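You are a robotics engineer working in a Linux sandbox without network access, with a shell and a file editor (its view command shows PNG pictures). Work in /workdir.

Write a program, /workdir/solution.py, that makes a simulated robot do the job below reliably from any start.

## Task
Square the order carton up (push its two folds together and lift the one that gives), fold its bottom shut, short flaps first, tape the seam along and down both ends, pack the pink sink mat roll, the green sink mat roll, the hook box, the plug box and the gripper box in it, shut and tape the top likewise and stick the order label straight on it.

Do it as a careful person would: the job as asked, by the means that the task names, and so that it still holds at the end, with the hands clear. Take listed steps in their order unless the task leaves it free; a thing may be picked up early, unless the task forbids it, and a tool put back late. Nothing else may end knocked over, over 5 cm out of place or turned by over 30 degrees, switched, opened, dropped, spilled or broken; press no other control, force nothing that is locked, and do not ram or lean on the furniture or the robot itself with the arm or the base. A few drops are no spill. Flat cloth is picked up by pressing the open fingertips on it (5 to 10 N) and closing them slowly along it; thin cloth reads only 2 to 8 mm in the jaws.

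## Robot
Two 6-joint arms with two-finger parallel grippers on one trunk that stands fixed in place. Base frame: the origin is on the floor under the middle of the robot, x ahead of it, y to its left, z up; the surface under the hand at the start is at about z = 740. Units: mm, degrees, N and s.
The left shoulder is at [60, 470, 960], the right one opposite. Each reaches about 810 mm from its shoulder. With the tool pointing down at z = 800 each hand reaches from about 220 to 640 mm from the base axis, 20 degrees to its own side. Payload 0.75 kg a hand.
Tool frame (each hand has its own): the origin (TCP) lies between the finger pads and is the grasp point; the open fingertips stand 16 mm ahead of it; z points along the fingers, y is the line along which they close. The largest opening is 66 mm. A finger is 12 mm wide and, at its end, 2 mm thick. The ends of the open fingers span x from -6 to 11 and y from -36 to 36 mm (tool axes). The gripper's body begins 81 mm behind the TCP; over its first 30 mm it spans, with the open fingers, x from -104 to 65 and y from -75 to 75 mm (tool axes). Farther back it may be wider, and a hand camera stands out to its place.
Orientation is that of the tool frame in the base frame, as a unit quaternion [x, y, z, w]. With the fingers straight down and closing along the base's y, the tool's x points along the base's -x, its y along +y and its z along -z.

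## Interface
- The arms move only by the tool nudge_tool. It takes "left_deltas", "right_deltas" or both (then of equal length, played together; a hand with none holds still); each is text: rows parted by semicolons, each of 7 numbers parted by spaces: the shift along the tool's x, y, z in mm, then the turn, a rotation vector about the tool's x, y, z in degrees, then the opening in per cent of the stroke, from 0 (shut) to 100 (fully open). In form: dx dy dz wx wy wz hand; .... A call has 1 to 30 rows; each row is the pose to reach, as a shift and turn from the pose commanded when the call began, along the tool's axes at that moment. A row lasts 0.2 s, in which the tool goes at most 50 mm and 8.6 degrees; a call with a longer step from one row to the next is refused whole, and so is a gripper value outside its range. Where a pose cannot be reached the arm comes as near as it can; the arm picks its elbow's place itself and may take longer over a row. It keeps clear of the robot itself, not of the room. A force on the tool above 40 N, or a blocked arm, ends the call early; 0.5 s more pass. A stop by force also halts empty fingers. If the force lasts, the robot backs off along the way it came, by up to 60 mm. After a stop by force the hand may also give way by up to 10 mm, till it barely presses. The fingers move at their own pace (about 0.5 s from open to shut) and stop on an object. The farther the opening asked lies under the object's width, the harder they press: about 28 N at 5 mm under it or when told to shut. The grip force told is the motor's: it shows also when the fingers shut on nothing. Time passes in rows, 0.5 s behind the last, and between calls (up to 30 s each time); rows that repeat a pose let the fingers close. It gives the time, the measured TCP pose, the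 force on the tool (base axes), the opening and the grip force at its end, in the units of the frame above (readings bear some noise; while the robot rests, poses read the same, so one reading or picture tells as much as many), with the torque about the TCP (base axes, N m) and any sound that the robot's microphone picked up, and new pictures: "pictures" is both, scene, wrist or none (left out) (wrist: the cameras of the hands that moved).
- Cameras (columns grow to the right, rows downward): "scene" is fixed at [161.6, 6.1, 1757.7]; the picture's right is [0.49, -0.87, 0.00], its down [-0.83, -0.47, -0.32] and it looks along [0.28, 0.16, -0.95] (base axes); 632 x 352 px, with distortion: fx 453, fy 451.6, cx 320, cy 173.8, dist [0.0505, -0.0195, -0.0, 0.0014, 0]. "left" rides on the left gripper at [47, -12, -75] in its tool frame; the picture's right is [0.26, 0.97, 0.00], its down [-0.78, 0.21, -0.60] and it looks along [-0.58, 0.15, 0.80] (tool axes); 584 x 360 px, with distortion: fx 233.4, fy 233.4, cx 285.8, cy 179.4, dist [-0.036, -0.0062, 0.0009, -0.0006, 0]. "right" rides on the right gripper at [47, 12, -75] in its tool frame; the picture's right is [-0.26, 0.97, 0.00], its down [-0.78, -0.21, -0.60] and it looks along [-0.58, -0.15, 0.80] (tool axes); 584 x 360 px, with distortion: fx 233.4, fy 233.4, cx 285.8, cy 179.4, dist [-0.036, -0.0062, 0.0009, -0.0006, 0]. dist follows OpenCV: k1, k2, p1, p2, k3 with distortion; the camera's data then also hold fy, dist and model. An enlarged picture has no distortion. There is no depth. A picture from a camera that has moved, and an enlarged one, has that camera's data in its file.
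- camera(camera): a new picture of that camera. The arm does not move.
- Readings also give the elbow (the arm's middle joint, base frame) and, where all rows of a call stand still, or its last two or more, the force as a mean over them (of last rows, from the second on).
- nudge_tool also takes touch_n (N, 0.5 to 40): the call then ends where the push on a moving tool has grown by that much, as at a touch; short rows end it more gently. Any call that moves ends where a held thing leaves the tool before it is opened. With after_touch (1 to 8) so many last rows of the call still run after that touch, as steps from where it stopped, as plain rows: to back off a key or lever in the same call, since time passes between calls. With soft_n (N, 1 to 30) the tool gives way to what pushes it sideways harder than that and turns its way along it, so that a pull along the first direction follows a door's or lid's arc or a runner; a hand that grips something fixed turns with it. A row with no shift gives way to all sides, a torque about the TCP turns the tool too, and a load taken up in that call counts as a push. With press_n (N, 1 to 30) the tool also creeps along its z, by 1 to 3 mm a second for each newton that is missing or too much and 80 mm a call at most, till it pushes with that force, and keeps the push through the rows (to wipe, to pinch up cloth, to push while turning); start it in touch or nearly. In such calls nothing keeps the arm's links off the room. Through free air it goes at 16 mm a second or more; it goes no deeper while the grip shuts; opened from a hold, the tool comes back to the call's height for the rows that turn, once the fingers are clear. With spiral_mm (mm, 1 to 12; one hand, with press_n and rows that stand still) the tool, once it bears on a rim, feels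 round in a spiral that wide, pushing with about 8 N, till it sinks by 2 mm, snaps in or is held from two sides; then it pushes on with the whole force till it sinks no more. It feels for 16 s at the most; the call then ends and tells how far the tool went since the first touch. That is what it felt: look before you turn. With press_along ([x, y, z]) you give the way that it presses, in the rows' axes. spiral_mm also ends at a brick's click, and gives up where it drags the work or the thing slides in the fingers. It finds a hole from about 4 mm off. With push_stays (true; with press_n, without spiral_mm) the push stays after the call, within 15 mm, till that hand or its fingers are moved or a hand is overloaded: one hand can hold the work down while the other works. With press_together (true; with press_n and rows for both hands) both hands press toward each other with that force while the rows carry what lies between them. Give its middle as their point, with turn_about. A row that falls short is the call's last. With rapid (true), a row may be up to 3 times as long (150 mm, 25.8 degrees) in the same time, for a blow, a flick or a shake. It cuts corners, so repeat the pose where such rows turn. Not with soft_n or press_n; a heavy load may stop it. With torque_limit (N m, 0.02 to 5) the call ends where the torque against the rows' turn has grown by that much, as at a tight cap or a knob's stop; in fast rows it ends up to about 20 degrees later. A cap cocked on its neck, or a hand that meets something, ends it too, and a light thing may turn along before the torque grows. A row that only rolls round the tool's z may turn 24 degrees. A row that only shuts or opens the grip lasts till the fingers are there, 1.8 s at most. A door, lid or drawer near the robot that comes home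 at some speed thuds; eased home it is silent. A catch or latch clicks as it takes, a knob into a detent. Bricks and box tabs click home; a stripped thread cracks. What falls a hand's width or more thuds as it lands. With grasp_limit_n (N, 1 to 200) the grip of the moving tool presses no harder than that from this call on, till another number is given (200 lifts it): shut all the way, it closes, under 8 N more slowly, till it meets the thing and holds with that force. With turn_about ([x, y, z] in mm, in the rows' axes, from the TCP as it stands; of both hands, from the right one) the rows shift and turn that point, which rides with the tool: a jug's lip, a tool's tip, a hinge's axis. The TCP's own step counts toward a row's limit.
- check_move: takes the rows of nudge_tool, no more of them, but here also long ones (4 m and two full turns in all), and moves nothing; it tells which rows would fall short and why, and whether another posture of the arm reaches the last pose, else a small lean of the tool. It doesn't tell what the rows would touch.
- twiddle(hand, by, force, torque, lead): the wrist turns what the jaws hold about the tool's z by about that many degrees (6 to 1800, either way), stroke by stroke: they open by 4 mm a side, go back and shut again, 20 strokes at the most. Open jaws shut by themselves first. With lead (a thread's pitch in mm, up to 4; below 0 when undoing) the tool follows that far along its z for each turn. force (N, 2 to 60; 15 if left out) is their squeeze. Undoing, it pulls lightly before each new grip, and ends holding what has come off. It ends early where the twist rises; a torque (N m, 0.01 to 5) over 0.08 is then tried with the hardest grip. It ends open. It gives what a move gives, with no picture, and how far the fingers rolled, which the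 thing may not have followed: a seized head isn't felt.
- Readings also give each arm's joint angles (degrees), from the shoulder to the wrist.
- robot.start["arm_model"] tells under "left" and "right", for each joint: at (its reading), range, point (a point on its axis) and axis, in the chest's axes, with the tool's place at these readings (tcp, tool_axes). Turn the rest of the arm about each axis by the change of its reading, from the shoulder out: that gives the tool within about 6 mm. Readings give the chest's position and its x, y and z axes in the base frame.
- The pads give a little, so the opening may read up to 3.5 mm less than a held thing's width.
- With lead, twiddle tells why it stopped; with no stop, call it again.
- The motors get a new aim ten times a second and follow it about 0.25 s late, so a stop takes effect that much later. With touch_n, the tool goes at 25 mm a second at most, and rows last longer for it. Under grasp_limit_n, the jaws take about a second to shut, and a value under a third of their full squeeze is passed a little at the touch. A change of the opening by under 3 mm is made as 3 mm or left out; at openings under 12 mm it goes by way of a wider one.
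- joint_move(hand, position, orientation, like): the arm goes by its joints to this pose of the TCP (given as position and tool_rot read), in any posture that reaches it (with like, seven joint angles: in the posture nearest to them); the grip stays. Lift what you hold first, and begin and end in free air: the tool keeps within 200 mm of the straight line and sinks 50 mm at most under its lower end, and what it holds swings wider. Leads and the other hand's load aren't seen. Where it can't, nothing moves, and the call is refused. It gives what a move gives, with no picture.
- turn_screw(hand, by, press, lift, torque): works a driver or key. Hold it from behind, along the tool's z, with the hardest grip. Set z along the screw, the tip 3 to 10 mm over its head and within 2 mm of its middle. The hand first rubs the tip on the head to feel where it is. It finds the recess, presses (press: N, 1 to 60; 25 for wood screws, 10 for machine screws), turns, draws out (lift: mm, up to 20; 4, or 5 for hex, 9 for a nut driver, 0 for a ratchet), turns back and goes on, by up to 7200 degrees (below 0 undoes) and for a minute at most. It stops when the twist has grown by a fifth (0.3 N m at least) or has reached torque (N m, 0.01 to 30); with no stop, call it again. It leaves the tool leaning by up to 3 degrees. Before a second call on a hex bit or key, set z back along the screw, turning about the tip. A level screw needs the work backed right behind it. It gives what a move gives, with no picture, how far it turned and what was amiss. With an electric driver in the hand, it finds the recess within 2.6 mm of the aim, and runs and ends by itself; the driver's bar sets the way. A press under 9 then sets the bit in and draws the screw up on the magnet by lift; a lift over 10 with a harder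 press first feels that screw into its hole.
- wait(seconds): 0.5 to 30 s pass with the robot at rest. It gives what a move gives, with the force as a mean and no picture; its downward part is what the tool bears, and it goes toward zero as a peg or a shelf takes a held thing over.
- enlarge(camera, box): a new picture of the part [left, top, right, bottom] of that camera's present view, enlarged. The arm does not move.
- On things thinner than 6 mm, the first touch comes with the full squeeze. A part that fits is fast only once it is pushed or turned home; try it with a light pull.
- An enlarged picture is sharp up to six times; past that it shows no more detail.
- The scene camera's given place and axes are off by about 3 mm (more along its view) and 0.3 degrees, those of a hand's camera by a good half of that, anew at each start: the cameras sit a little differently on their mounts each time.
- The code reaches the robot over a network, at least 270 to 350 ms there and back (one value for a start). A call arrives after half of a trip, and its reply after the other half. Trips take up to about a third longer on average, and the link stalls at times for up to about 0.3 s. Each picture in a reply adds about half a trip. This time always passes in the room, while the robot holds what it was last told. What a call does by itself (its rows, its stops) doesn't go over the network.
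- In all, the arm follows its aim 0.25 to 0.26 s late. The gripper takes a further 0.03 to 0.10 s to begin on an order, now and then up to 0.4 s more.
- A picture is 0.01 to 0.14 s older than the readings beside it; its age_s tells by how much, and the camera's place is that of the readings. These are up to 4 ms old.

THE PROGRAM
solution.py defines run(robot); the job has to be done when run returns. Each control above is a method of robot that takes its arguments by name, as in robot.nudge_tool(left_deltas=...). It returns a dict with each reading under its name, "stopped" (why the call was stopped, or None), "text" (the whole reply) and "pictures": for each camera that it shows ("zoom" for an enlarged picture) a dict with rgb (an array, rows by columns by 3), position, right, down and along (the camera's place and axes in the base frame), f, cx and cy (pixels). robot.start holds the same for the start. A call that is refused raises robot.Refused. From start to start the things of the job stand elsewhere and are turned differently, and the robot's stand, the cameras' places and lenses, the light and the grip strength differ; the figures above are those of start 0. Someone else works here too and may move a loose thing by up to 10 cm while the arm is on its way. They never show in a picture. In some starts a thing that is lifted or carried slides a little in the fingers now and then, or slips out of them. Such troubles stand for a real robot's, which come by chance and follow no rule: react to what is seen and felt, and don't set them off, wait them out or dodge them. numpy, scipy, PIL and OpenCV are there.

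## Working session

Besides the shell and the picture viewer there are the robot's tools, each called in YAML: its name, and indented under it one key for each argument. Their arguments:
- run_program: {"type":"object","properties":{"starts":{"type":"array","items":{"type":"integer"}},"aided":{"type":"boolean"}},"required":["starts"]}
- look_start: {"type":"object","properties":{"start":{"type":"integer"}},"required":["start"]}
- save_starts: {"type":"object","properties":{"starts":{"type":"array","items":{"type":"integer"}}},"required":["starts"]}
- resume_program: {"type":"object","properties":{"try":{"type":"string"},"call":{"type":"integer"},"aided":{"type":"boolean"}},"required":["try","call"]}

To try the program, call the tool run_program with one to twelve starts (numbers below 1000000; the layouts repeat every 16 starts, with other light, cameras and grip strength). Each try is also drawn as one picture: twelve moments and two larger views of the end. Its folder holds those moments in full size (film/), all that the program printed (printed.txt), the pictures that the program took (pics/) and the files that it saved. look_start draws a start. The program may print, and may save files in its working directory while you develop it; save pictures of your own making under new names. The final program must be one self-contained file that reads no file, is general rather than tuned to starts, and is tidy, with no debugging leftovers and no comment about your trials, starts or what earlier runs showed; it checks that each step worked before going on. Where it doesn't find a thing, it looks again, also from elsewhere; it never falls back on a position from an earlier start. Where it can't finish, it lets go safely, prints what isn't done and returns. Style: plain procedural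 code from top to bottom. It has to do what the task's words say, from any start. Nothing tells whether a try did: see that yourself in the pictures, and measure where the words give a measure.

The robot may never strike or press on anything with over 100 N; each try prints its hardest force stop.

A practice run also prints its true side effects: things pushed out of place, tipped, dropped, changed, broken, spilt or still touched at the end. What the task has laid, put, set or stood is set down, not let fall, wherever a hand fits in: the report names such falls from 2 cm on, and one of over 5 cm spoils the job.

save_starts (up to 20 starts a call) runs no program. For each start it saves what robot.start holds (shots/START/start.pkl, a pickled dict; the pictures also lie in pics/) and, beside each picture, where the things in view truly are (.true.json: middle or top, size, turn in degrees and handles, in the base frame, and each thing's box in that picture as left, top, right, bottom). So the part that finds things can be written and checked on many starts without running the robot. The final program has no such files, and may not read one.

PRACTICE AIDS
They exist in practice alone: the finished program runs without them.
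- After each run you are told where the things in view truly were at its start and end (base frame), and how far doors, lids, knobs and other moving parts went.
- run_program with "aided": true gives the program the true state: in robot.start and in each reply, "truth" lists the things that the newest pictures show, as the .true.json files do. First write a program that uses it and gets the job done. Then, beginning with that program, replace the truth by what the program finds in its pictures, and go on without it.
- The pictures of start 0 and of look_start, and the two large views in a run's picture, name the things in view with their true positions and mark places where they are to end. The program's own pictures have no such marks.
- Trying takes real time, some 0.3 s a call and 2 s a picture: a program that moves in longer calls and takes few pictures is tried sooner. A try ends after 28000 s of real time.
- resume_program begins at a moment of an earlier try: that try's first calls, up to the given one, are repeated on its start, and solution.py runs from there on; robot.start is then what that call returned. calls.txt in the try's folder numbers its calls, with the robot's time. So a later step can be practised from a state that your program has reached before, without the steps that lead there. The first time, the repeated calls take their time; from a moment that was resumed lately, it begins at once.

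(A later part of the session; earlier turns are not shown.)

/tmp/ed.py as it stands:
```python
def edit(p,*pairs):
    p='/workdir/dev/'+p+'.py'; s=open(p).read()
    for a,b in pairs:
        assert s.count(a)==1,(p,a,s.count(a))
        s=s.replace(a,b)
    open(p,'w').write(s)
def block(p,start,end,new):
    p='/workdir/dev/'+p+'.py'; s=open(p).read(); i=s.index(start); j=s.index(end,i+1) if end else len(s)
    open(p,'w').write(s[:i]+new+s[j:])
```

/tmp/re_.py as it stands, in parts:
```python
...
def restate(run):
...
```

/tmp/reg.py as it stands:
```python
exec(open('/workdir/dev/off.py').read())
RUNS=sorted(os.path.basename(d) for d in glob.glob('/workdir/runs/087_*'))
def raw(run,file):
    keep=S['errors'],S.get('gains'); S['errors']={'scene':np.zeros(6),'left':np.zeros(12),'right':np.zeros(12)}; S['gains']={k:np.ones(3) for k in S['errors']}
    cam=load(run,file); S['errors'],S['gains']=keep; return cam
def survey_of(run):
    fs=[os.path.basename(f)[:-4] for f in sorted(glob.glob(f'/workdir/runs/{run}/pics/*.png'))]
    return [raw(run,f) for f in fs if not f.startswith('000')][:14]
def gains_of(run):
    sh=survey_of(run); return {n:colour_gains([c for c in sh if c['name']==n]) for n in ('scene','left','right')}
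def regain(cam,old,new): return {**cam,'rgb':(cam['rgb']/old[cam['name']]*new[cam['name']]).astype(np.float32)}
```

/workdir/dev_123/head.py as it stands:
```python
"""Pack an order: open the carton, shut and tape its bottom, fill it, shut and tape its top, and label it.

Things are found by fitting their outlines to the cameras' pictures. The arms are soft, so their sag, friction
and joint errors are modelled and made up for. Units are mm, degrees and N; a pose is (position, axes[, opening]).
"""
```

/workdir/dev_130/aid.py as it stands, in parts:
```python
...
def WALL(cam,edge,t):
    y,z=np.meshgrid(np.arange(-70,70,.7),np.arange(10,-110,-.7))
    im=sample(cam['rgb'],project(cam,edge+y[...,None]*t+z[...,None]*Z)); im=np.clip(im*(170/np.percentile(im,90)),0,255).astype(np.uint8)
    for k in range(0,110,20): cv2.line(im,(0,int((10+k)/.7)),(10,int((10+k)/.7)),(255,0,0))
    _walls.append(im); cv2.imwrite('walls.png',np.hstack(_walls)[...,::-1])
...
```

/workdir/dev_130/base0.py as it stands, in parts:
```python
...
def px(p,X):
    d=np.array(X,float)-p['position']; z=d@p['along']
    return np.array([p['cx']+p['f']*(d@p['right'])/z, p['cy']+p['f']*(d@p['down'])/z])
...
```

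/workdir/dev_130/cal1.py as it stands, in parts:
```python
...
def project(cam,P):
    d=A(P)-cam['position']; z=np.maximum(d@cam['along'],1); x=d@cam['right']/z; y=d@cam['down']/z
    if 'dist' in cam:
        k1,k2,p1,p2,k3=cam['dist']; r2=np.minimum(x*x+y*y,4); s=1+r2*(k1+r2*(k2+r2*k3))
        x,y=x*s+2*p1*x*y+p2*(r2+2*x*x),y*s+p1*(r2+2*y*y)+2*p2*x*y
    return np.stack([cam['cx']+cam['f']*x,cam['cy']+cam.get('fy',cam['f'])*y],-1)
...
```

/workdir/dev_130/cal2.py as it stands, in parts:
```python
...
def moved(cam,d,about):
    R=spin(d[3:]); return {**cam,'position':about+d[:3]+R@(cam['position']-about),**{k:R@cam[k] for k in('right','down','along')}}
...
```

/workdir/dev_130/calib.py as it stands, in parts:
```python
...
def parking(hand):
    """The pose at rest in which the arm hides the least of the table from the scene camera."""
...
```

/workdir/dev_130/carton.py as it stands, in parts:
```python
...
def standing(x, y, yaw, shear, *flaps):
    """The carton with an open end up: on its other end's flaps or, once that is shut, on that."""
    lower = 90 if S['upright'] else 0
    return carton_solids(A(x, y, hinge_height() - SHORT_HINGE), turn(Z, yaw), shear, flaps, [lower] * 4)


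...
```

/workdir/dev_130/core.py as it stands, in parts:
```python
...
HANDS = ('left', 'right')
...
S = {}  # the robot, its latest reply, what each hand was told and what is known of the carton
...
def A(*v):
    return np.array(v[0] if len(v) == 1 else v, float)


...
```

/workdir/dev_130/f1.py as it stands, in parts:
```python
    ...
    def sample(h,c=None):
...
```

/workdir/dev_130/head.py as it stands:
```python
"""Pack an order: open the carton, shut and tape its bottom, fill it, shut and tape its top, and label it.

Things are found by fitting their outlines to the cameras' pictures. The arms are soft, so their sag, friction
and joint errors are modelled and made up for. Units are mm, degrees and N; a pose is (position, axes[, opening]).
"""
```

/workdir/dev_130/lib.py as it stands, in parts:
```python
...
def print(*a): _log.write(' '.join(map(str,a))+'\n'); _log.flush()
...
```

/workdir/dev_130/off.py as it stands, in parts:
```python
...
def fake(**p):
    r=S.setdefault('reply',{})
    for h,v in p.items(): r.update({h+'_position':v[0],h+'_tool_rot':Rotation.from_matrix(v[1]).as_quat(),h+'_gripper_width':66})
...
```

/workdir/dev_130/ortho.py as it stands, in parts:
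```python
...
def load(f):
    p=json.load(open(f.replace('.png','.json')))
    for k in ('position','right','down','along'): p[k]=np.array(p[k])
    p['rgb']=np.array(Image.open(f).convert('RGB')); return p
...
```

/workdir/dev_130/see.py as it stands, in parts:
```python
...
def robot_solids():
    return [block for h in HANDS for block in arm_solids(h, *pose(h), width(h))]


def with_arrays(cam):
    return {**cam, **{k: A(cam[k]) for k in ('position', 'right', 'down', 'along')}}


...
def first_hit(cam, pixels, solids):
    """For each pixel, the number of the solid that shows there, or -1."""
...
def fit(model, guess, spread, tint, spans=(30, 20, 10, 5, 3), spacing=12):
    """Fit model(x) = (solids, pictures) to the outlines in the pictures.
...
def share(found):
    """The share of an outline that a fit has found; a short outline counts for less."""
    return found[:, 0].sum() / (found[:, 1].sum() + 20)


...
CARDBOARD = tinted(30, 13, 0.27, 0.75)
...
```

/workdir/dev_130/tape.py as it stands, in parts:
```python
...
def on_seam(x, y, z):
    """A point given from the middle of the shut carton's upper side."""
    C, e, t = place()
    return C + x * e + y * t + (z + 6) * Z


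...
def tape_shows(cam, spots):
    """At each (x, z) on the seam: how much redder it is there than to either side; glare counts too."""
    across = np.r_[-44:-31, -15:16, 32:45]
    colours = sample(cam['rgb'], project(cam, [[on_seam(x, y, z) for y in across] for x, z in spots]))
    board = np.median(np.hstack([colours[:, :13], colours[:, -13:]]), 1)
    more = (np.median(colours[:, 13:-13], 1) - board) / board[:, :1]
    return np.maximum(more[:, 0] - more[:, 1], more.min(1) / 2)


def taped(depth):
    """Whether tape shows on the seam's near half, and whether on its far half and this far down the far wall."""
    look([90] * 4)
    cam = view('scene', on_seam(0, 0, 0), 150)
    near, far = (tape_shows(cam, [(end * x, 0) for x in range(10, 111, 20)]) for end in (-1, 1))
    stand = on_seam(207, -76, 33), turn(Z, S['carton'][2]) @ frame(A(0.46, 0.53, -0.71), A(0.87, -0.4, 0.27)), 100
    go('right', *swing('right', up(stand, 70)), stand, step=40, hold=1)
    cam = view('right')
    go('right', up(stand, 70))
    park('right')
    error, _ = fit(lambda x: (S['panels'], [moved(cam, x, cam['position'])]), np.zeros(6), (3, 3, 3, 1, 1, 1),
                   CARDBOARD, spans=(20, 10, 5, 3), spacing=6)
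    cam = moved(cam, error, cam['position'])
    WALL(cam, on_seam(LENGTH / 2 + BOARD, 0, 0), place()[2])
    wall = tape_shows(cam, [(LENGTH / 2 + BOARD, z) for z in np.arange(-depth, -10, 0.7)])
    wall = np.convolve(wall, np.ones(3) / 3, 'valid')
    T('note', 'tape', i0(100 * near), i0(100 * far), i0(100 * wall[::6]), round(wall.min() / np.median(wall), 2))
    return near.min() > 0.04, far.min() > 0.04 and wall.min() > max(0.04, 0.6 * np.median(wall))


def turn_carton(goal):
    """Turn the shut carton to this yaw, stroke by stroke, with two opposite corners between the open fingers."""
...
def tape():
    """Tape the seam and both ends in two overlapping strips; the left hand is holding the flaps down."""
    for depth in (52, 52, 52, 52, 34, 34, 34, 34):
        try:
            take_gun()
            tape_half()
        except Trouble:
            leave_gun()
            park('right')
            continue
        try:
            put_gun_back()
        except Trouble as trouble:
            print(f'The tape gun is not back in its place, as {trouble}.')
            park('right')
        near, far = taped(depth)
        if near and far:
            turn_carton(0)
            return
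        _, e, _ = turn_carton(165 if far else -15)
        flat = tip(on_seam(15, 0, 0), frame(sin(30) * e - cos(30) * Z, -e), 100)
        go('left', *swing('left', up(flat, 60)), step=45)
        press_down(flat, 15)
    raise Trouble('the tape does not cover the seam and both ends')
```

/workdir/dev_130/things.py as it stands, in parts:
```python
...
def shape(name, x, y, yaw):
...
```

```bash
cd /workdir && python3 - <<'E'
import glob,json,os,cv2,numpy as np
d='runs/123_start152/pics/'
fs=sorted(glob.glob(d+'*_right.json'),key=lambda f:int(os.path.basename(f).split('_')[0]))
zs=sorted(int(os.path.basename(f).split('_')[0]) for f in glob.glob(d+'*_zoom.png'))
ims=[]
for f in fs:
    j=json.load(open(f)); p=j['position']; a=j['along']
    if p[0]>550 and -240<p[1]<-100 and abs(a[0])<0.25 and a[1]>0.7 and -0.7<a[2]<-0.48 and p[2]<1060:
        n=int(os.path.basename(f).split('_')[0]); z=max(k for k in zs if k<n)
        im=cv2.imread(glob.glob(d+'*%d_zoom.png'%z)[0]); print(n,z,im.shape)
        im=cv2.resize(im,(380,int(380*im.shape[0]/im.shape[1])),interpolation=cv2.INTER_AREA)
        c=np.zeros((300,380,3),np.uint8); c[:min(300,im.shape[0])]=im[:300]
        cv2.putText(c,str(z),(2,14),0,0.5,(0,255,255),1); ims.append(c)
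while len(ims)%5: ims.append(np.zeros_like(ims[0]))
cv2.imwrite('/tmp/z.png',np.vstack([np.hstack(ims[i:i+5]) for i in range(0,len(ims),5)]))
print(open(glob.glob(d+'*_scene.json')[0]).read()[:500])
E
```

```text
310 306 (351, 632, 3)
451 447 (351, 632, 3)
773 769 (351, 632, 3)
846 842 (351, 632, 3)
910 906 (351, 632, 3)
983 979 (351, 632, 3)
1058 1054 (351, 632, 3)
1131 1127 (351, 632, 3)
1206 1202 (351, 632, 3)
1279 1274 (351, 632, 3)
1353 1349 (351, 632, 3)
1426 1422 (351, 632, 3)
1500 1496 (351, 632, 3)
1573 1569 (351, 632, 3)
1648 1644 (351, 632, 3)
1721 1716 (351, 632, 3)
1796 1792 (351, 632, 3)
1803 1797 (351, 632, 3)
1895 1891 (351, 632, 3)
{"position": [-677.1, -2008.8, 2225.0], "right": [0.8861, -0.4635, 0.0], "down": [-0.2354, -0.4501, -0.8614], "along": [0.3993, 0.7633, -0.508], "f": 473.8, "cx": 320.0, "cy": 173.8, "fy": 472.4, "dist": [0.0505, -0.0195, -0.0, 0.0014, 0], "model": "radial", "age_s": 0.111}
```

View /tmp/z.png

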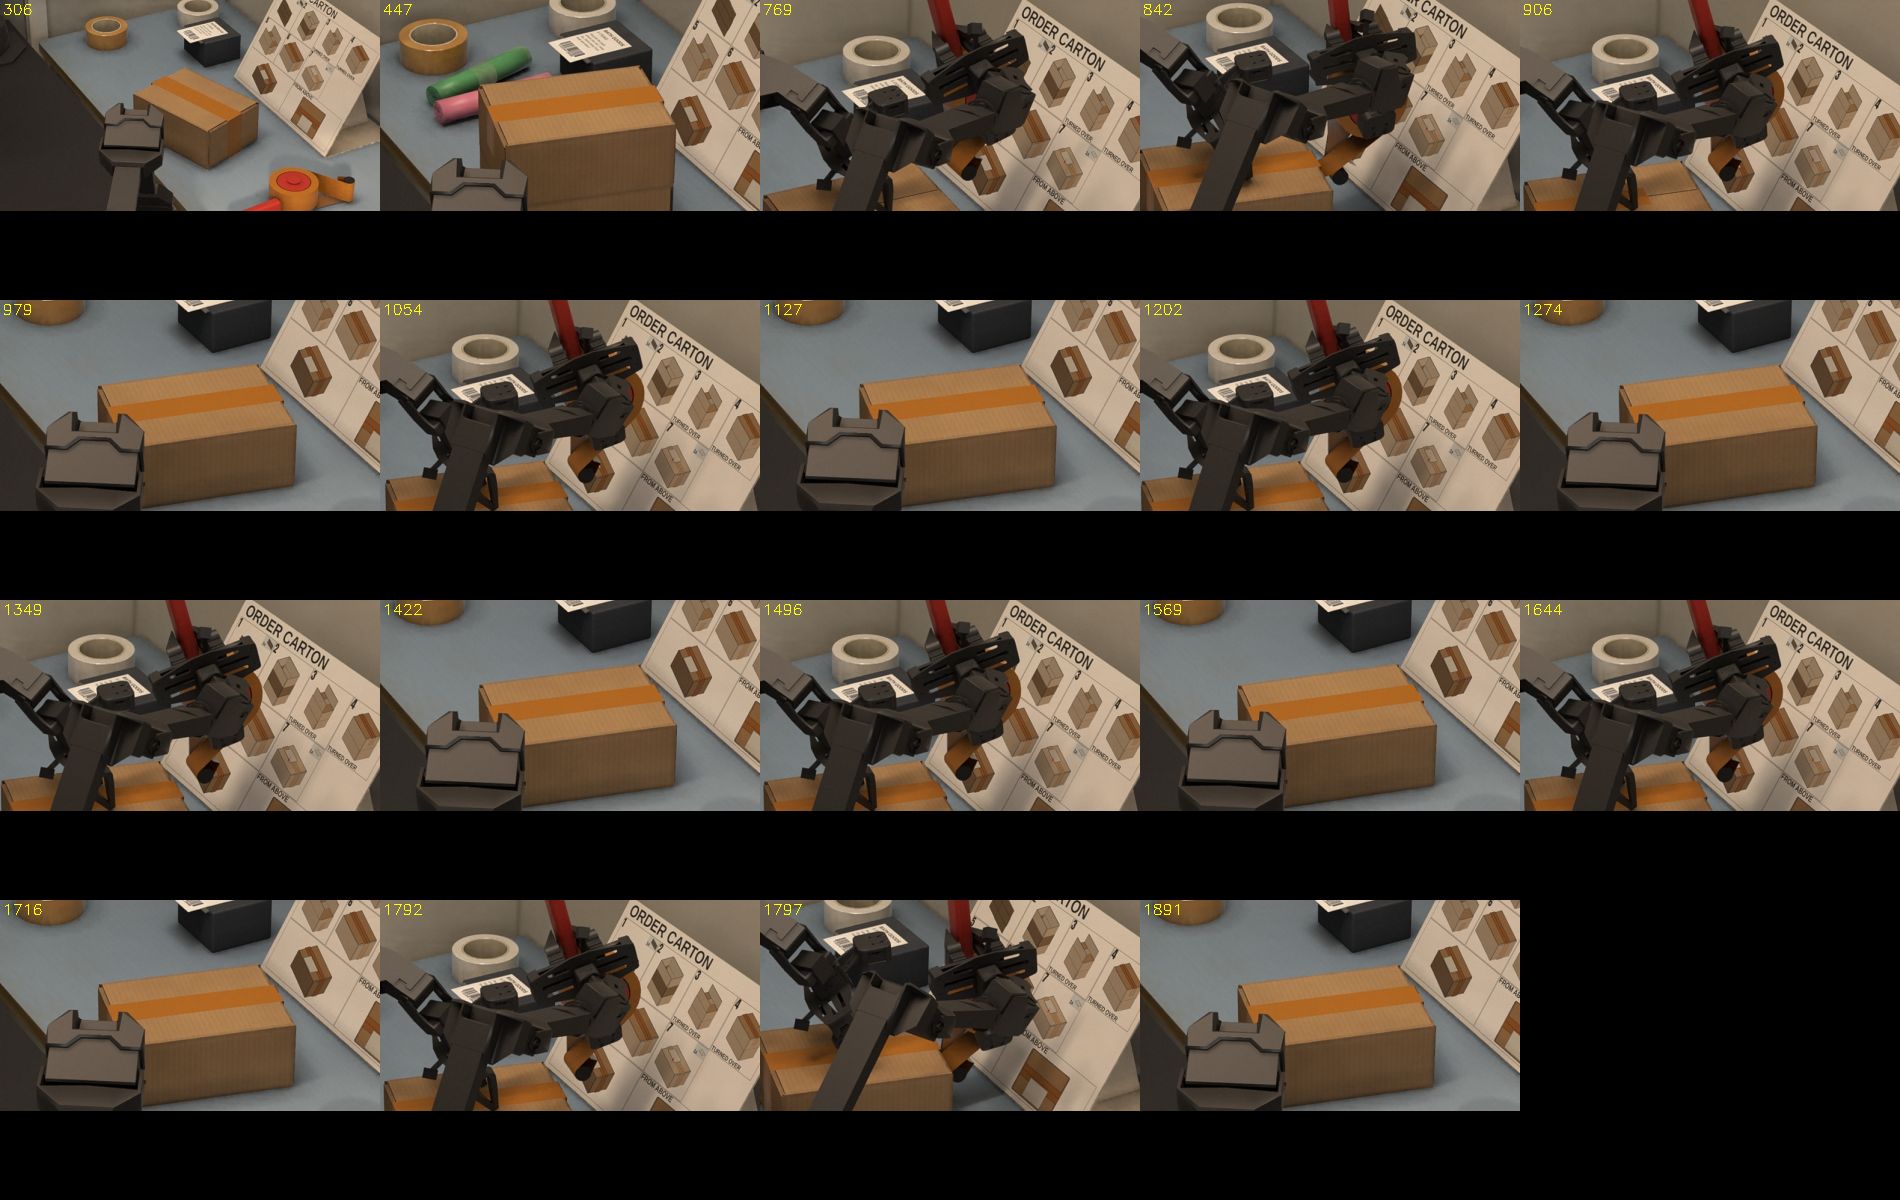

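```bash
cd /workdir && grep -n "hiding" dev/*.py | cut -c1-170; sed -n '/^def sample/,/^def /p;/^def first_hit/,/^def /p;/^def arm_solids/,/^def /p;/^def picture/,/^def /p;/^def view/,/^def /p;/^def in_picture/,/^def /p' dev/see.py; sed -n '/^def tape_seam/,/^def tape_shows/p' dev/tape.py; grep -n "tape_shows\|taped(" dev/*.py; sed -n '975,984p' runs/123_start152/calls.txt | cut -c1-150; cat mkres.py
```

```text
dev/calib.py:53:        pixels = pixels[in_picture(cam, pixels) & (first_hit(cam, pixels, cam['hiding']) < 0)].astype(int)
dev/off.py:30:    cam['hiding']=robot_solids(); cam=righted(cam,S['errors'])
dev/see.py:77:    cam = {**with_arrays(cam), 'name': name, 'hiding': robot_solids()}
dev/see.py:132:    a, b = (first_hit(cam, pixels + s * normal, solids + cam['hiding']) for s in (-0.3, 0.3))
dev/tape.py:51:    cams = [{**view('right'), 'hiding': []}]
dev/tape.py:80:        follow_carton([{**cam, 'hiding': cam['hiding'] + gun_solids(S['seat'], p, R)} for cam in shots])
dev/tape.py:81:    cams = [{**cam, 'hiding': cam['hiding'] + S['panels']} for cam in shots]
dev/tape.py:159:        return parts[:8], [{**cam, 'hiding': cam['hiding'] + S['panels'] + parts[8:] + plate} for cam in cams]
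dev/tape_near.py:49:    cams = [{**cam, 'hiding': cam['hiding'] + S['panels']} for cam in (view('scene', (roller() + p) / 2, 150), view('left'), view('right'))]
dev/things.py:51:    cam = {**cam, 'hiding': cam['hiding'] + S['panels']}
dev/things.py:94:    cams, guesses, fits = [{**cam, 'hiding': cam['hiding'] + S['panels']} for cam in views(hand)], [], []
dev/walls.py:5:    c['rgb']=cv2.imread(f)[...,::-1].copy(); c['hiding']=[]; return c
def arm_solids(hand, p, R, opening):
    """An arm as blocks, a little too large: they hide what lies behind them."""
    _, axes, joints = arm(hand, p, R)
    out = [solid(p + R @ A(1, side * (opening + thick - 4) / 2, z), R, wide, thick, length)
           for z, length, wide, thick in ((7, 22, 34, 14), (-15, 22, 48, 25), (-50, 48, 64, 36)) for side in (-1, 1)]
    out += [solid(p + R @ A(0, 0, -90), R, 64, 168, 40), solid(p + R @ A(-20, 0, -112), R, 190, 64, 72),
            solid(p + R @ A(0, 0, -170), R, 96, 96, 140)]
    upper, fore = (frame(b - a, axes[1]) for a, b in (joints[1:3], joints[2:4]))
    return out + [solid(joints[1], upper, 120, 100, 130), solid((joints[1] + joints[2]) / 2, upper, 56, 70, UPPER_ARM),
                  solid(joints[2] + 40 * fore[:, 2], fore, 110, 90, 200),
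                  solid(joints[3] - 80 * fore[:, 2], fore, 62, 62, 220)]


def robot_solids():
def picture(name, point=None, radius=None):
    """A picture from a camera; the scene camera's may be enlarged to show that far round a point."""
    if point is None:
        cam = S['robot'].camera(camera=name)['pictures'][name]
    else:
        lens = S['lens']
        rows, columns = lens['rgb'].shape[:2]
        half = np.minimum(lens['f'] * radius / norm(point - lens['position']), rows / 2) * A(columns / rows, 1)
        middle = np.clip(project(lens, point), half, A(columns, rows) - half)
        box = np.r_[middle - half, middle + half].round().astype(int).tolist()
        cam = S['robot'].enlarge(camera=name, box=box)['pictures']['zoom']
    cam = {**with_arrays(cam), 'name': name, 'hiding': robot_solids()}
    if name in HANDS:
        cam.update(tool=reading(name), sway=sway(name, *reading(name)))
    return cam


def balanced(cam):
def view(name, *where):
    """A picture with its camera's true place, in even colours."""
    return balanced(righted(picture(name, *where), S['errors']))


def first_hit(cam, pixels, solids):
def first_hit(cam, pixels, solids):
    """For each pixel, the number of the solid that shows there, or -1."""
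    d = rays(cam, pixels)
    nearest, which = np.full(len(d), np.inf), np.full(len(d), -1)
    for k, (centre, axes, half) in enumerate(solids):
        origin, way = (cam['position'] - centre) @ axes, d @ axes + 1e-12
        a, b = (-half - origin) / way, (half - origin) / way
        enters = np.minimum(a, b).max(1)
        hit = (enters < np.maximum(a, b).min(1)) & (enters > 0) & (enters < nearest)
        nearest[hit], which[hit] = enters[hit], k
    return which


def in_picture(cam, pixels):
def in_picture(cam, pixels):
    return ((pixels > 4) & (pixels < A(cam['rgb'].shape[1::-1]) - 5)).all(-1)


def edge_points(solids, spacing):
def sample(image, pixels):
    pixels = pixels.astype(np.float32)
    return cv2.remap(image, pixels[..., 0], pixels[..., 1], cv2.INTER_LINEAR, borderMode=cv2.BORDER_REPLICATE)


def find_edges(rgb, tinted, pixels, normal, span):
def tape_seam(stops):
    """Roll along the seam from stop to stop; go over a stretch again where no tape came off."""
    for start, x in zip(stops, stops[1:]):
        for y in (0, 0, 7, -7):
            rips()
            if roll(x, y, 14, 2, press=6.5 * Z, step=8) < 22 and rips():
                break
            roll(x, y, 28, 2)
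            roll(start, y, 26, 2)
            see_gun()
            roll(start, y, 22, 2)
            roll(start, y, 14, 2, press=6.5 * Z)
        else:
            raise Trouble('the tape does not take on the seam')


def press_down(flat, newtons):
    """Hold the carton down with the left hand's fingertips."""
    go('left', up(flat, 30), step=15, fix=1)
    go('left', up(flat, 4), step=10, give=0)
    bear('left', newtons * Z, 16 * Z)
    go('left', flat, step=10, give=0)


def rock_off():
    """Rock the left hand's fingertips along the seam before lifting them, as their edge may bite into the board."""
    p, R = at('left')
    rocked = min((tip(p + 16 * R[:, 2], turn(place()[2], angle) @ R) for angle in (25, -25)),
                 key=lambda w: strain('left', *w) + strain('left', *up(w, 100)))
    bear('left')
    go('left', rocked, deg=5, give=0)
    go('left', up(rocked, 60), step=15, give=0)


def tape_half():
    """Roll the tape up the far wall and along the seam past its middle, and tear it off."""
    _, e, _ = place()
    tape_wall()
    for x, z in ((143, 12), (128, 23)):
        roll(x, 0, z, 5)
    see_gun()
    for x, z in ((114, 23), (102, 21)):
        roll(x, 0, z, 2)
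    roll(101, 0, 14, 2, press=7 * Z)
    tape_seam((101, 72))
    bear('left')
    go('left', up(at('left'), 5), step=5, give=0)
    go('left', shifted(at('left'), A(-10, 10, 30, 0, 0, 0)), step=15)
    press_down(tip(on_seam(10, 64, 0), turn(e, -45) @ frame(-Z, -e), 0), 10)
    T('hold')
    tape_seam((72, 38, 5, -28))
    for x, y, z in ((-32, 0, 45), (-45, -15, 130)):
        roll(x, y, z, 8, step=10)
    rock_off()
    park('left')


def tape_shows(cam, spots):
dev/tape.py:452:def tape_shows(cam, spots):
dev/tape.py:461:def taped(depth):
dev/tape.py:465:    near, far = (tape_shows(cam, [(end * x, 0) for x in range(10, 111, 20)]) for end in (-1, 1))
dev/tape.py:475:    wall = tape_shows(cam, [(LENGTH / 2 + BOARD, z) for z in np.arange(-depth, -10, 0.7)])
dev/tape.py:540:        near, far = taped(depth)
dev/tape_near.py:224:def tape_shows(cam, points):
dev/tape_near.py:233:def taped():
dev/tape_near.py:237:    seen = [tape_shows(view('scene', on_seam(0, 0, 0), 150), A([[on_seam(x, y, 0) for y in across] for x in range(-110, 111, 20)]))]
dev/tape_near.py:246:        seen.append(tape_shows(moved(cam, error, cam['position']), wall))
dev/tape_near.py:262:        if taped():
975 2152.8 s nudge_tool
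976 2154.4 s nudge_tool
977 2156.1 s nudge_tool
978 2157.8 s nudge_tool
979 2159.9 s nudge_tool
980 2161.7 s nudge_tool
981 2165.8 s nudge_tool
982 2166.1 s camera
983 2166.8 s enlarge
984 2167.3 s camera
# usage: python3 mkres.py RUN test.py  -> solution.py = tidy program + restored state + test(robot)
import sys,json,subprocess
run,test=sys.argv[1:3]
subprocess.run('python3 mk.py /tmp/tidy.py >/dev/null',shell=True,cwd='/workdir')
exec(open('/tmp/re_.py').read())
restate(run)
lens=json.load(open(f'/workdir/runs/{run}/pics/000_scene.json'))
shape_=cv2.imread(f'/workdir/runs/{run}/pics/000_scene.png').shape
s=open('/tmp/tidy.py').read()+'''

def run(robot):
    np.set_printoptions(precision=1, suppress=True, linewidth=200)
    S.update({'robot': robot, 'heard': [], 'upright': False, 'gun drift': np.zeros(3), 'panels': [], 'things': dict(THINGS)})
    S['reply'] = robot.start if 'left_position' in robot.start else robot.wait(seconds=0.5)
    S['shoulder'] = {'left': A(60, 470, 960), 'right': A(60, -470, 960)}
    S['errors'] = {k: A(v) for k, v in %r.items()}
    S['gains'] = {k: A(v) for k, v in %r.items()}
    S['lens'] = {**with_arrays(%r), 'rgb': np.zeros(%r)}
    for key in ('heading', 'trim', 'push'):
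        S[key] = {h: np.zeros(6) for h in HANDS}
    S['loads'] = {'left': {}, 'right': {}}
    S['opening'] = {h: 100 if width(h) > 60 else 0 for h in HANDS}
    S['aim'] = {h: pose(h) for h in HANDS}
    test(robot)


def retell():
    S['told'] = {h: shifted(at(h), lead(h, *at(h), S['heading'][h])) for h in HANDS}


'''%({k:v.round(3).tolist() for k,v in S['errors'].items()},{k:np.round(v,3).tolist() for k,v in S['gains'].items()},lens,shape_)+open(test).read()
open('/workdir/solution.py','w').write(s)
```

```bash
cd /workdir && cat dev/off.py; cat /tmp/re_.py; sed -n '/^def robot_solids/,/^def /p' dev/see.py | head -8; cat runs/123_start152/pics/979_zoom.json; ls runs/123_start152/ runs/123_start152/pics | grep -E "^9[78]|txt|film"
```

```text
import pickle,sys,os,glob,json,time
os.chdir('/tmp')
for f in ('core','see','carton'): exec(compile(open(f'/workdir/dev/{f}.py').read(),f,'exec'))
np.set_printoptions(precision=2,suppress=True,linewidth=200)
S['shoulder']={h:A(60,470*SIDE[h],960) for h in HANDS}
S['errors']={'scene':np.zeros(6),'left':np.zeros(12),'right':np.zeros(12)}
def fake(**p):
    r=S.setdefault('reply',{})
    for h,v in p.items(): r.update({h+'_position':v[0],h+'_tool_rot':Rotation.from_matrix(v[1]).as_quat(),h+'_gripper_width':66})
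def draw(cam,solids,sc=1,col=(0,255,0),im=None):
    if im is None: im=cv2.resize(cam['rgb'],None,fx=sc,fy=sc,interpolation=cv2.INTER_CUBIC)
    for u in outline(cam,solids,edge_points(solids,8))[1]: cv2.circle(im,tuple(int(v) for v in ((u+.5)*sc-.5)*16),12,col,-1,cv2.LINE_AA,4)
    return im
def show(ims,cols=3,name='m'):
    H=max(i.shape[0] for i in ims); W=max(i.shape[1] for i in ims); out=np.zeros((H*-(-len(ims)//cols),W*cols,3),np.uint8)
    for k,i in enumerate(ims): out[k//cols*H:k//cols*H+i.shape[0],k%cols*W:k%cols*W+i.shape[1]]=i
    cv2.imwrite(f'/workdir/pics/{name}.png',out[...,::-1])
for f in ('calib','things','open_up','close','tape','pack','label'): exec(compile(open(f'/workdir/dev/{f}.py').read(),f,'exec'))
def T(*a,**k): pass
def state(run,ck='1'):
    S.update(pickle.load(open(f'/workdir/runs/{run}/ck_{ck}.pkl','rb')))
def load(run,file,width=66):
    j=json.load(open(f'/workdir/runs/{run}/pics/{file}.json')); name=file.split('_')[1].replace('zoom','scene')
    cam={**j,'name':name,'rgb':cv2.imread(f'/workdir/runs/{run}/pics/{file}.png')[...,::-1],**{k:A(j[k]) for k in ('position','right','down','along')}}
    fake(**{h:(A(250,470*SIDE[h]-25,1120),DOWN) for h in HANDS})
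    if name in HANDS:
        s=SIDE[name]; M=A([unit([0.26*s,0.97,0]),unit([-.78,.21*s,-.6]),unit([-.58,.15*s,.8])])
        R=Rotation.from_matrix(A([cam['right'],cam['down'],cam['along']]).T@M).as_matrix(); p=cam['position']-R@A(47,-12*s,-75)
        fake(**{name:(p,R)}); S['reply'][name+'_gripper_width']=width; cam.update(tool=(p,R),sway=sway(name,p,R))
    cam['hiding']=robot_solids(); cam=righted(cam,S['errors'])
    return {**cam,'rgb':(cam['rgb']*S['gains'][name]).astype(np.float32)}
def u8(cam): return {**cam,'rgb':np.clip(cam['rgb'],0,255).astype(np.uint8)}
exec(open('/tmp/reg.py').read())
def restate(run):
    f=f'/tmp/S_{run}.pkl'
    if os.path.exists(f): S.update(pickle.load(open(f,'rb'))); return
    shots=survey_of(run)
    S['gains']={n:colour_gains([c for c in shots if c['name']==n]) for n in ('scene','left','right')}
    shots=[balanced(c) for c in shots]
    errors=lambda x:{'scene': x[3:9], 'left': x[9:21], 'right': x[21:]}
    model=lambda x:(lying(*x[:3], FLAT), [righted(cam, errors(x)) for cam in shots])
    spread = np.r_[15, 15, 4, 4, 4, 6, [0.3] * 3, 2 * ([1] * 3 + [2.5] * 3 + [2] * 3 + [0.17] * 3)]
    patches = [patch for cam in shots for patch in blobs(cam, CARDBOARD, TABLE + 8)]
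    patches.sort(key=lambda patch: norm(patch[1] - A(LENGTH + WIDTH, 2 * (FLAP + LONG_HINGE))))
    for centre,_,yaw in patches[:5]:
        x,found=fit(model,np.r_[centre, wrap(yaw + 90, 180), np.zeros(30)],spread,CARDBOARD,spans=(45, 35, 25, 15, 8, 4, 3, 3))
        if (found[:, 0] >= 0.5 * found[:, 1] - 5).all(): break
    S['errors']=errors(x); S['upright']=False
    pickle.dump({k:S[k] for k in ('errors','gains','upright')},open(f,'wb'))
def robot_solids():
    return [block for h in HANDS for block in arm_solids(h, *pose(h), width(h))]


def with_arrays(cam):
{"position": [-677.1, -2008.8, 2225.0], "right": [0.8861, -0.4635, 0.0], "down": [-0.2354, -0.4501, -0.8614], "along": [0.3993, 0.7633, -0.508], "f": 3120.8, "cx": 270.0, "cy": 137.9, "age_s": 0.118}calls.txt
film
film.png
printed.txt
974_right.json
974_right.png
978_zoom.json
978_zoom.png
979_zoom.json
979_zoom.png
983_right.json
983_right.png
```

```bash
cd /workdir && python3 - <<'E'
exec(open('/tmp/ed.py').read())
edit('tape',
('''    """At each (x, z) on the seam: how much redder it is there than to either side; glare counts too."""
    across = np.r_[-44:-31, -15:16, 32:45]
    colours = sample(cam['rgb'], project(cam, [[on_seam(x, y, z) for y in across] for x, z in spots]))
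''','''    """At each (x, z) on the seam that no arm hides: how much redder it is than to either side; glare counts too."""
    across = np.r_[-44:-31, -15:16, 32:45]
    pixels = project(cam, [[on_seam(x, y, z) for y in across] for x, z in spots])
    clear = [(first_hit(cam, row, cam['hiding']) < 0).all() for row in pixels]
    colours = sample(cam['rgb'], pixels)
'''),
("more.min(1) / 2)\n","more.min(1) / 2)[clear]\n"),
("    cam = moved(cam, error, cam['position'])\n    WALL","    cam = {**moved(cam, error, cam['position']), 'hiding': []}\n    WALL"),
("    return near.min() > 0.04, far.min() > 0.04 and wall.min()","    return (near > 0.04).all(), (far > 0.04).all() and wall.min()"),
("    for depth in (52, 52, 52, 52, 34, 34, 34, 34):\n","    one_end_done = False\n    for depth in (52, 52, 52, 52, 34, 34, 34, 34):\n"),
("""        if near and far:
            turn_carton(0)
            return
""","""        if near and far and one_end_done:
            turn_carton(0)
            return
        one_end_done |= far
"""))
E
cat > /tmp/t152.py <<'E'
exec(open('/tmp/re_.py').read())
run='123_start152'
restate(run)
lens=json.load(open(f'/workdir/runs/{run}/pics/000_scene.json'))
S['lens']={**with_arrays(lens),'rgb':np.zeros((352,632,3))}
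parks={h:parking(h) for h in HANDS}
ims=[]
for n,upright in ((447,False),(979,True),(1274,True),(1891,True)):
    S['upright']=upright
    cam=load(run,f'{n}_zoom'); fake(**{h:parks[h][:2] for h in HANDS}); cam['hiding']=robot_solids()
    best=None
    for dx in (-15,0,15):
        x,found=fit(lambda x:(standing(*x),[cam]),A(400+dx,-10,-15,90,90,90,90,90),(15,15,5,.3,10,10,10,10),CARDBOARD,spans=(40,30,20,10,5,3))
        if best is None or share(found)>best[0]: best=share(found),x
    S['carton']=best[1]
    print(n,round(best[0],2),best[1][:3])
    for c in (cam,{**cam,'hiding':[]}):
        print('  ',[np.round(100*tape_shows(c,[(end*x,0) for x in range(10,111,20)])).astype(int).tolist() for end in (-1,1)])
E
python3 /tmp/t152.py
```

```text
447 0.64 [404.73 -20.46 -14.41]
   [[17, 17, 17, 17, 18, 17], [17, 17, 17, 17, 18, 18]]
   [[17, 17, 17, 17, 18, 17], [17, 17, 17, 17, 18, 18]]
979 0.68 [409.17 -17.91 -12.53]
   [[17, 16, 16], [17, 17, 17, 16, 17, 17]]
   [[17, 16, 16, 17, 17, -11], [17, 17, 17, 16, 17, 17]]
1274 0.69 [410.51 -19.06 -13.14]
   [[17, 17, 17, 17], [17, 17, 17, 17, 17, 17]]
   [[17, 17, 17, 17, 18, -11], [17, 17, 17, 17, 17, 17]]
1891 0.69 [408.8  -18.19 -13.71]
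   [[17, 16, 17, 17], [17, 17, 17, 17, 17, 17]]
   [[17, 16, 17, 17, 17, 15], [17, 17, 17, 17, 17, 17]]
```

```bash
cd /workdir && cat > /tmp/insp.py <<'E'
import glob,json,os,cv2,sys,numpy as np
rows=[]
for k in sys.argv[2:]:
    d=f'runs/{sys.argv[1]}_start{k}/pics/'
    fs=sorted(glob.glob(d+'*_right.json'),key=lambda f:int(os.path.basename(f).split('_')[0]))
    zs=sorted(int(os.path.basename(f).split('_')[0]) for f in glob.glob(d+'*_zoom.png'))
    ims=[]
    for f in fs:
        j=json.load(open(f)); p=j['position']; a=j['along']
        if p[0]>550 and -240<p[1]<-100 and abs(a[0])<0.25 and a[1]>0.7 and -0.7<a[2]<-0.48 and p[2]<1060:
            w=cv2.imread(f[:-5]+'.png')
            if w[215:250,270:300].mean((0,1))[1]<0.5*w[215:250,270:300].mean((0,1))[2] or w[20:80,240:300].mean((0,1))[1]<60: continue
            n=int(os.path.basename(f).split('_')[0]); z=max(k for k in zs if k<n)
            im=cv2.imread(glob.glob(d+'*%d_zoom.png'%z)[0])
            im=cv2.resize(im,(260,146),interpolation=cv2.INTER_AREA)
            w=np.clip(w[195:360,215:475]*1.7,0,255).astype(np.uint8)
            c=np.vstack([im,w]); cv2.putText(c,f'{k}:{n}',(2,14),0,0.5,(0,255,255),1); ims.append(c)
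    rows.append(ims)
n=max(map(len,rows))
cv2.imwrite('/tmp/z.png',np.vstack([np.hstack(r+[np.zeros_like(rows[0][0])]*(n-len(r))) for r in rows]))
E
python3 /tmp/insp.py 123 154 159
```

```text
(no output)
```

View /tmp/z.png

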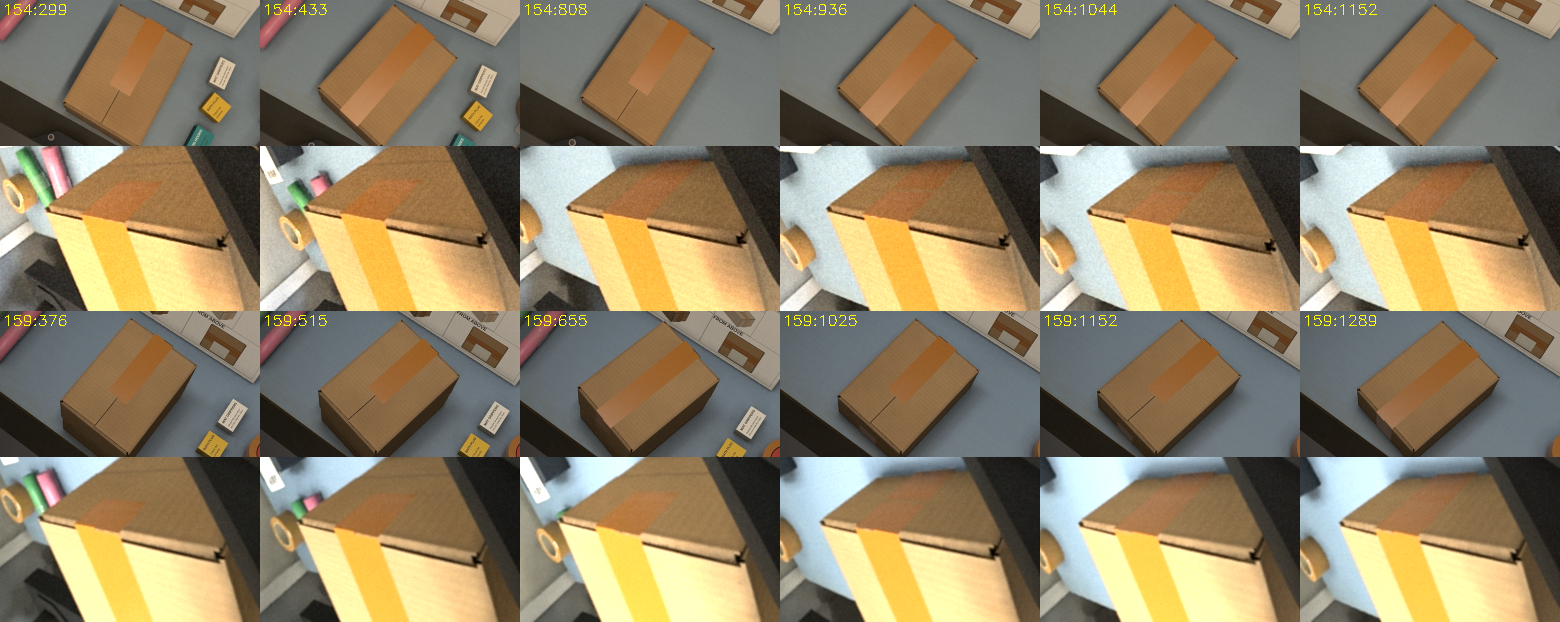

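```bash
cd /workdir && python3 mk.py && cp solution.py final_130.py && rm -rf dev_130 && cp -r dev dev_130 && diff final_123.py final_130.py | tail -32 && python3 -c "import ast;ast.parse(open('solution.py').read())" && grep -n "T(\|ck(\|open(\|truth\|pickle" solution.py | head
```

```text
undefined set()
unused top ['run'] []
2039 lines; 0 long
>     middle = A(x, y, 0) + turn(Z, yaw) @ Y * (fold - LENGTH / 2 - 20)
>     shear = measure(lying, A(*middle[:2], yaw, 86), (15, 30, 5, 20))[3]
1645c1654
<     """At each (x, z) on the seam: how much redder it is there than to either side; glare counts too."""
---
>     """At each (x, z) on the seam that no arm hides: how much redder it is than to either side; glare counts too."""
1647c1656,1658
<     colours = sample(cam['rgb'], project(cam, [[on_seam(x, y, z) for y in across] for x, z in spots]))
---
>     pixels = project(cam, [[on_seam(x, y, z) for y in across] for x, z in spots])
>     clear = [(first_hit(cam, row, cam['hiding']) < 0).all() for row in pixels]
>     colours = sample(cam['rgb'], pixels)
1650c1661
<     return np.maximum(more[:, 0] - more[:, 1], more.min(1) / 2)
---
>     return np.maximum(more[:, 0] - more[:, 1], more.min(1) / 2)[clear]
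1665c1676
<     cam = moved(cam, error, cam['position'])
---
>     cam = {**moved(cam, error, cam['position']), 'hiding': []}
1668c1679
<     return near.min() > 0.04, far.min() > 0.04 and wall.min() > max(0.04, 0.6 * np.median(wall))
---
>     return (near > 0.04).all(), (far > 0.04).all() and wall.min() > max(0.04, 0.6 * np.median(wall))
1714a1726
>     one_end_done = False
1729c1741
<         if near and far:
---
>         if near and far and one_end_done:
1731a1744
>         one_end_done |= far
66:    return np.column_stack([x, np.cross(z, x), z])
116:    F = np.column_stack([np.cross(side, fore), side, fore])
134:    return np.vstack([np.radians(np.cross(axes, p - points)).T, axes.T])
326:def back(w, d):
345:    return np.stack([cam['cx'] + cam['f'] * x, cam['cy'] + cam.get('fy', cam['f']) * y], -1)
519:        J = np.column_stack([(np.concatenate(gaps(x + 0.01 * d)) - r) / 0.01 for d in np.diag(spread)])
693:        pixels = project(cam, np.column_stack([x, y, np.full(len(x), TABLE)]))
696:    colours = np.vstack(colours)
1050:        before = up(back(first, 75), 12)
1065:    go('right', back(at('right'), 70), step=15, give=0)
```

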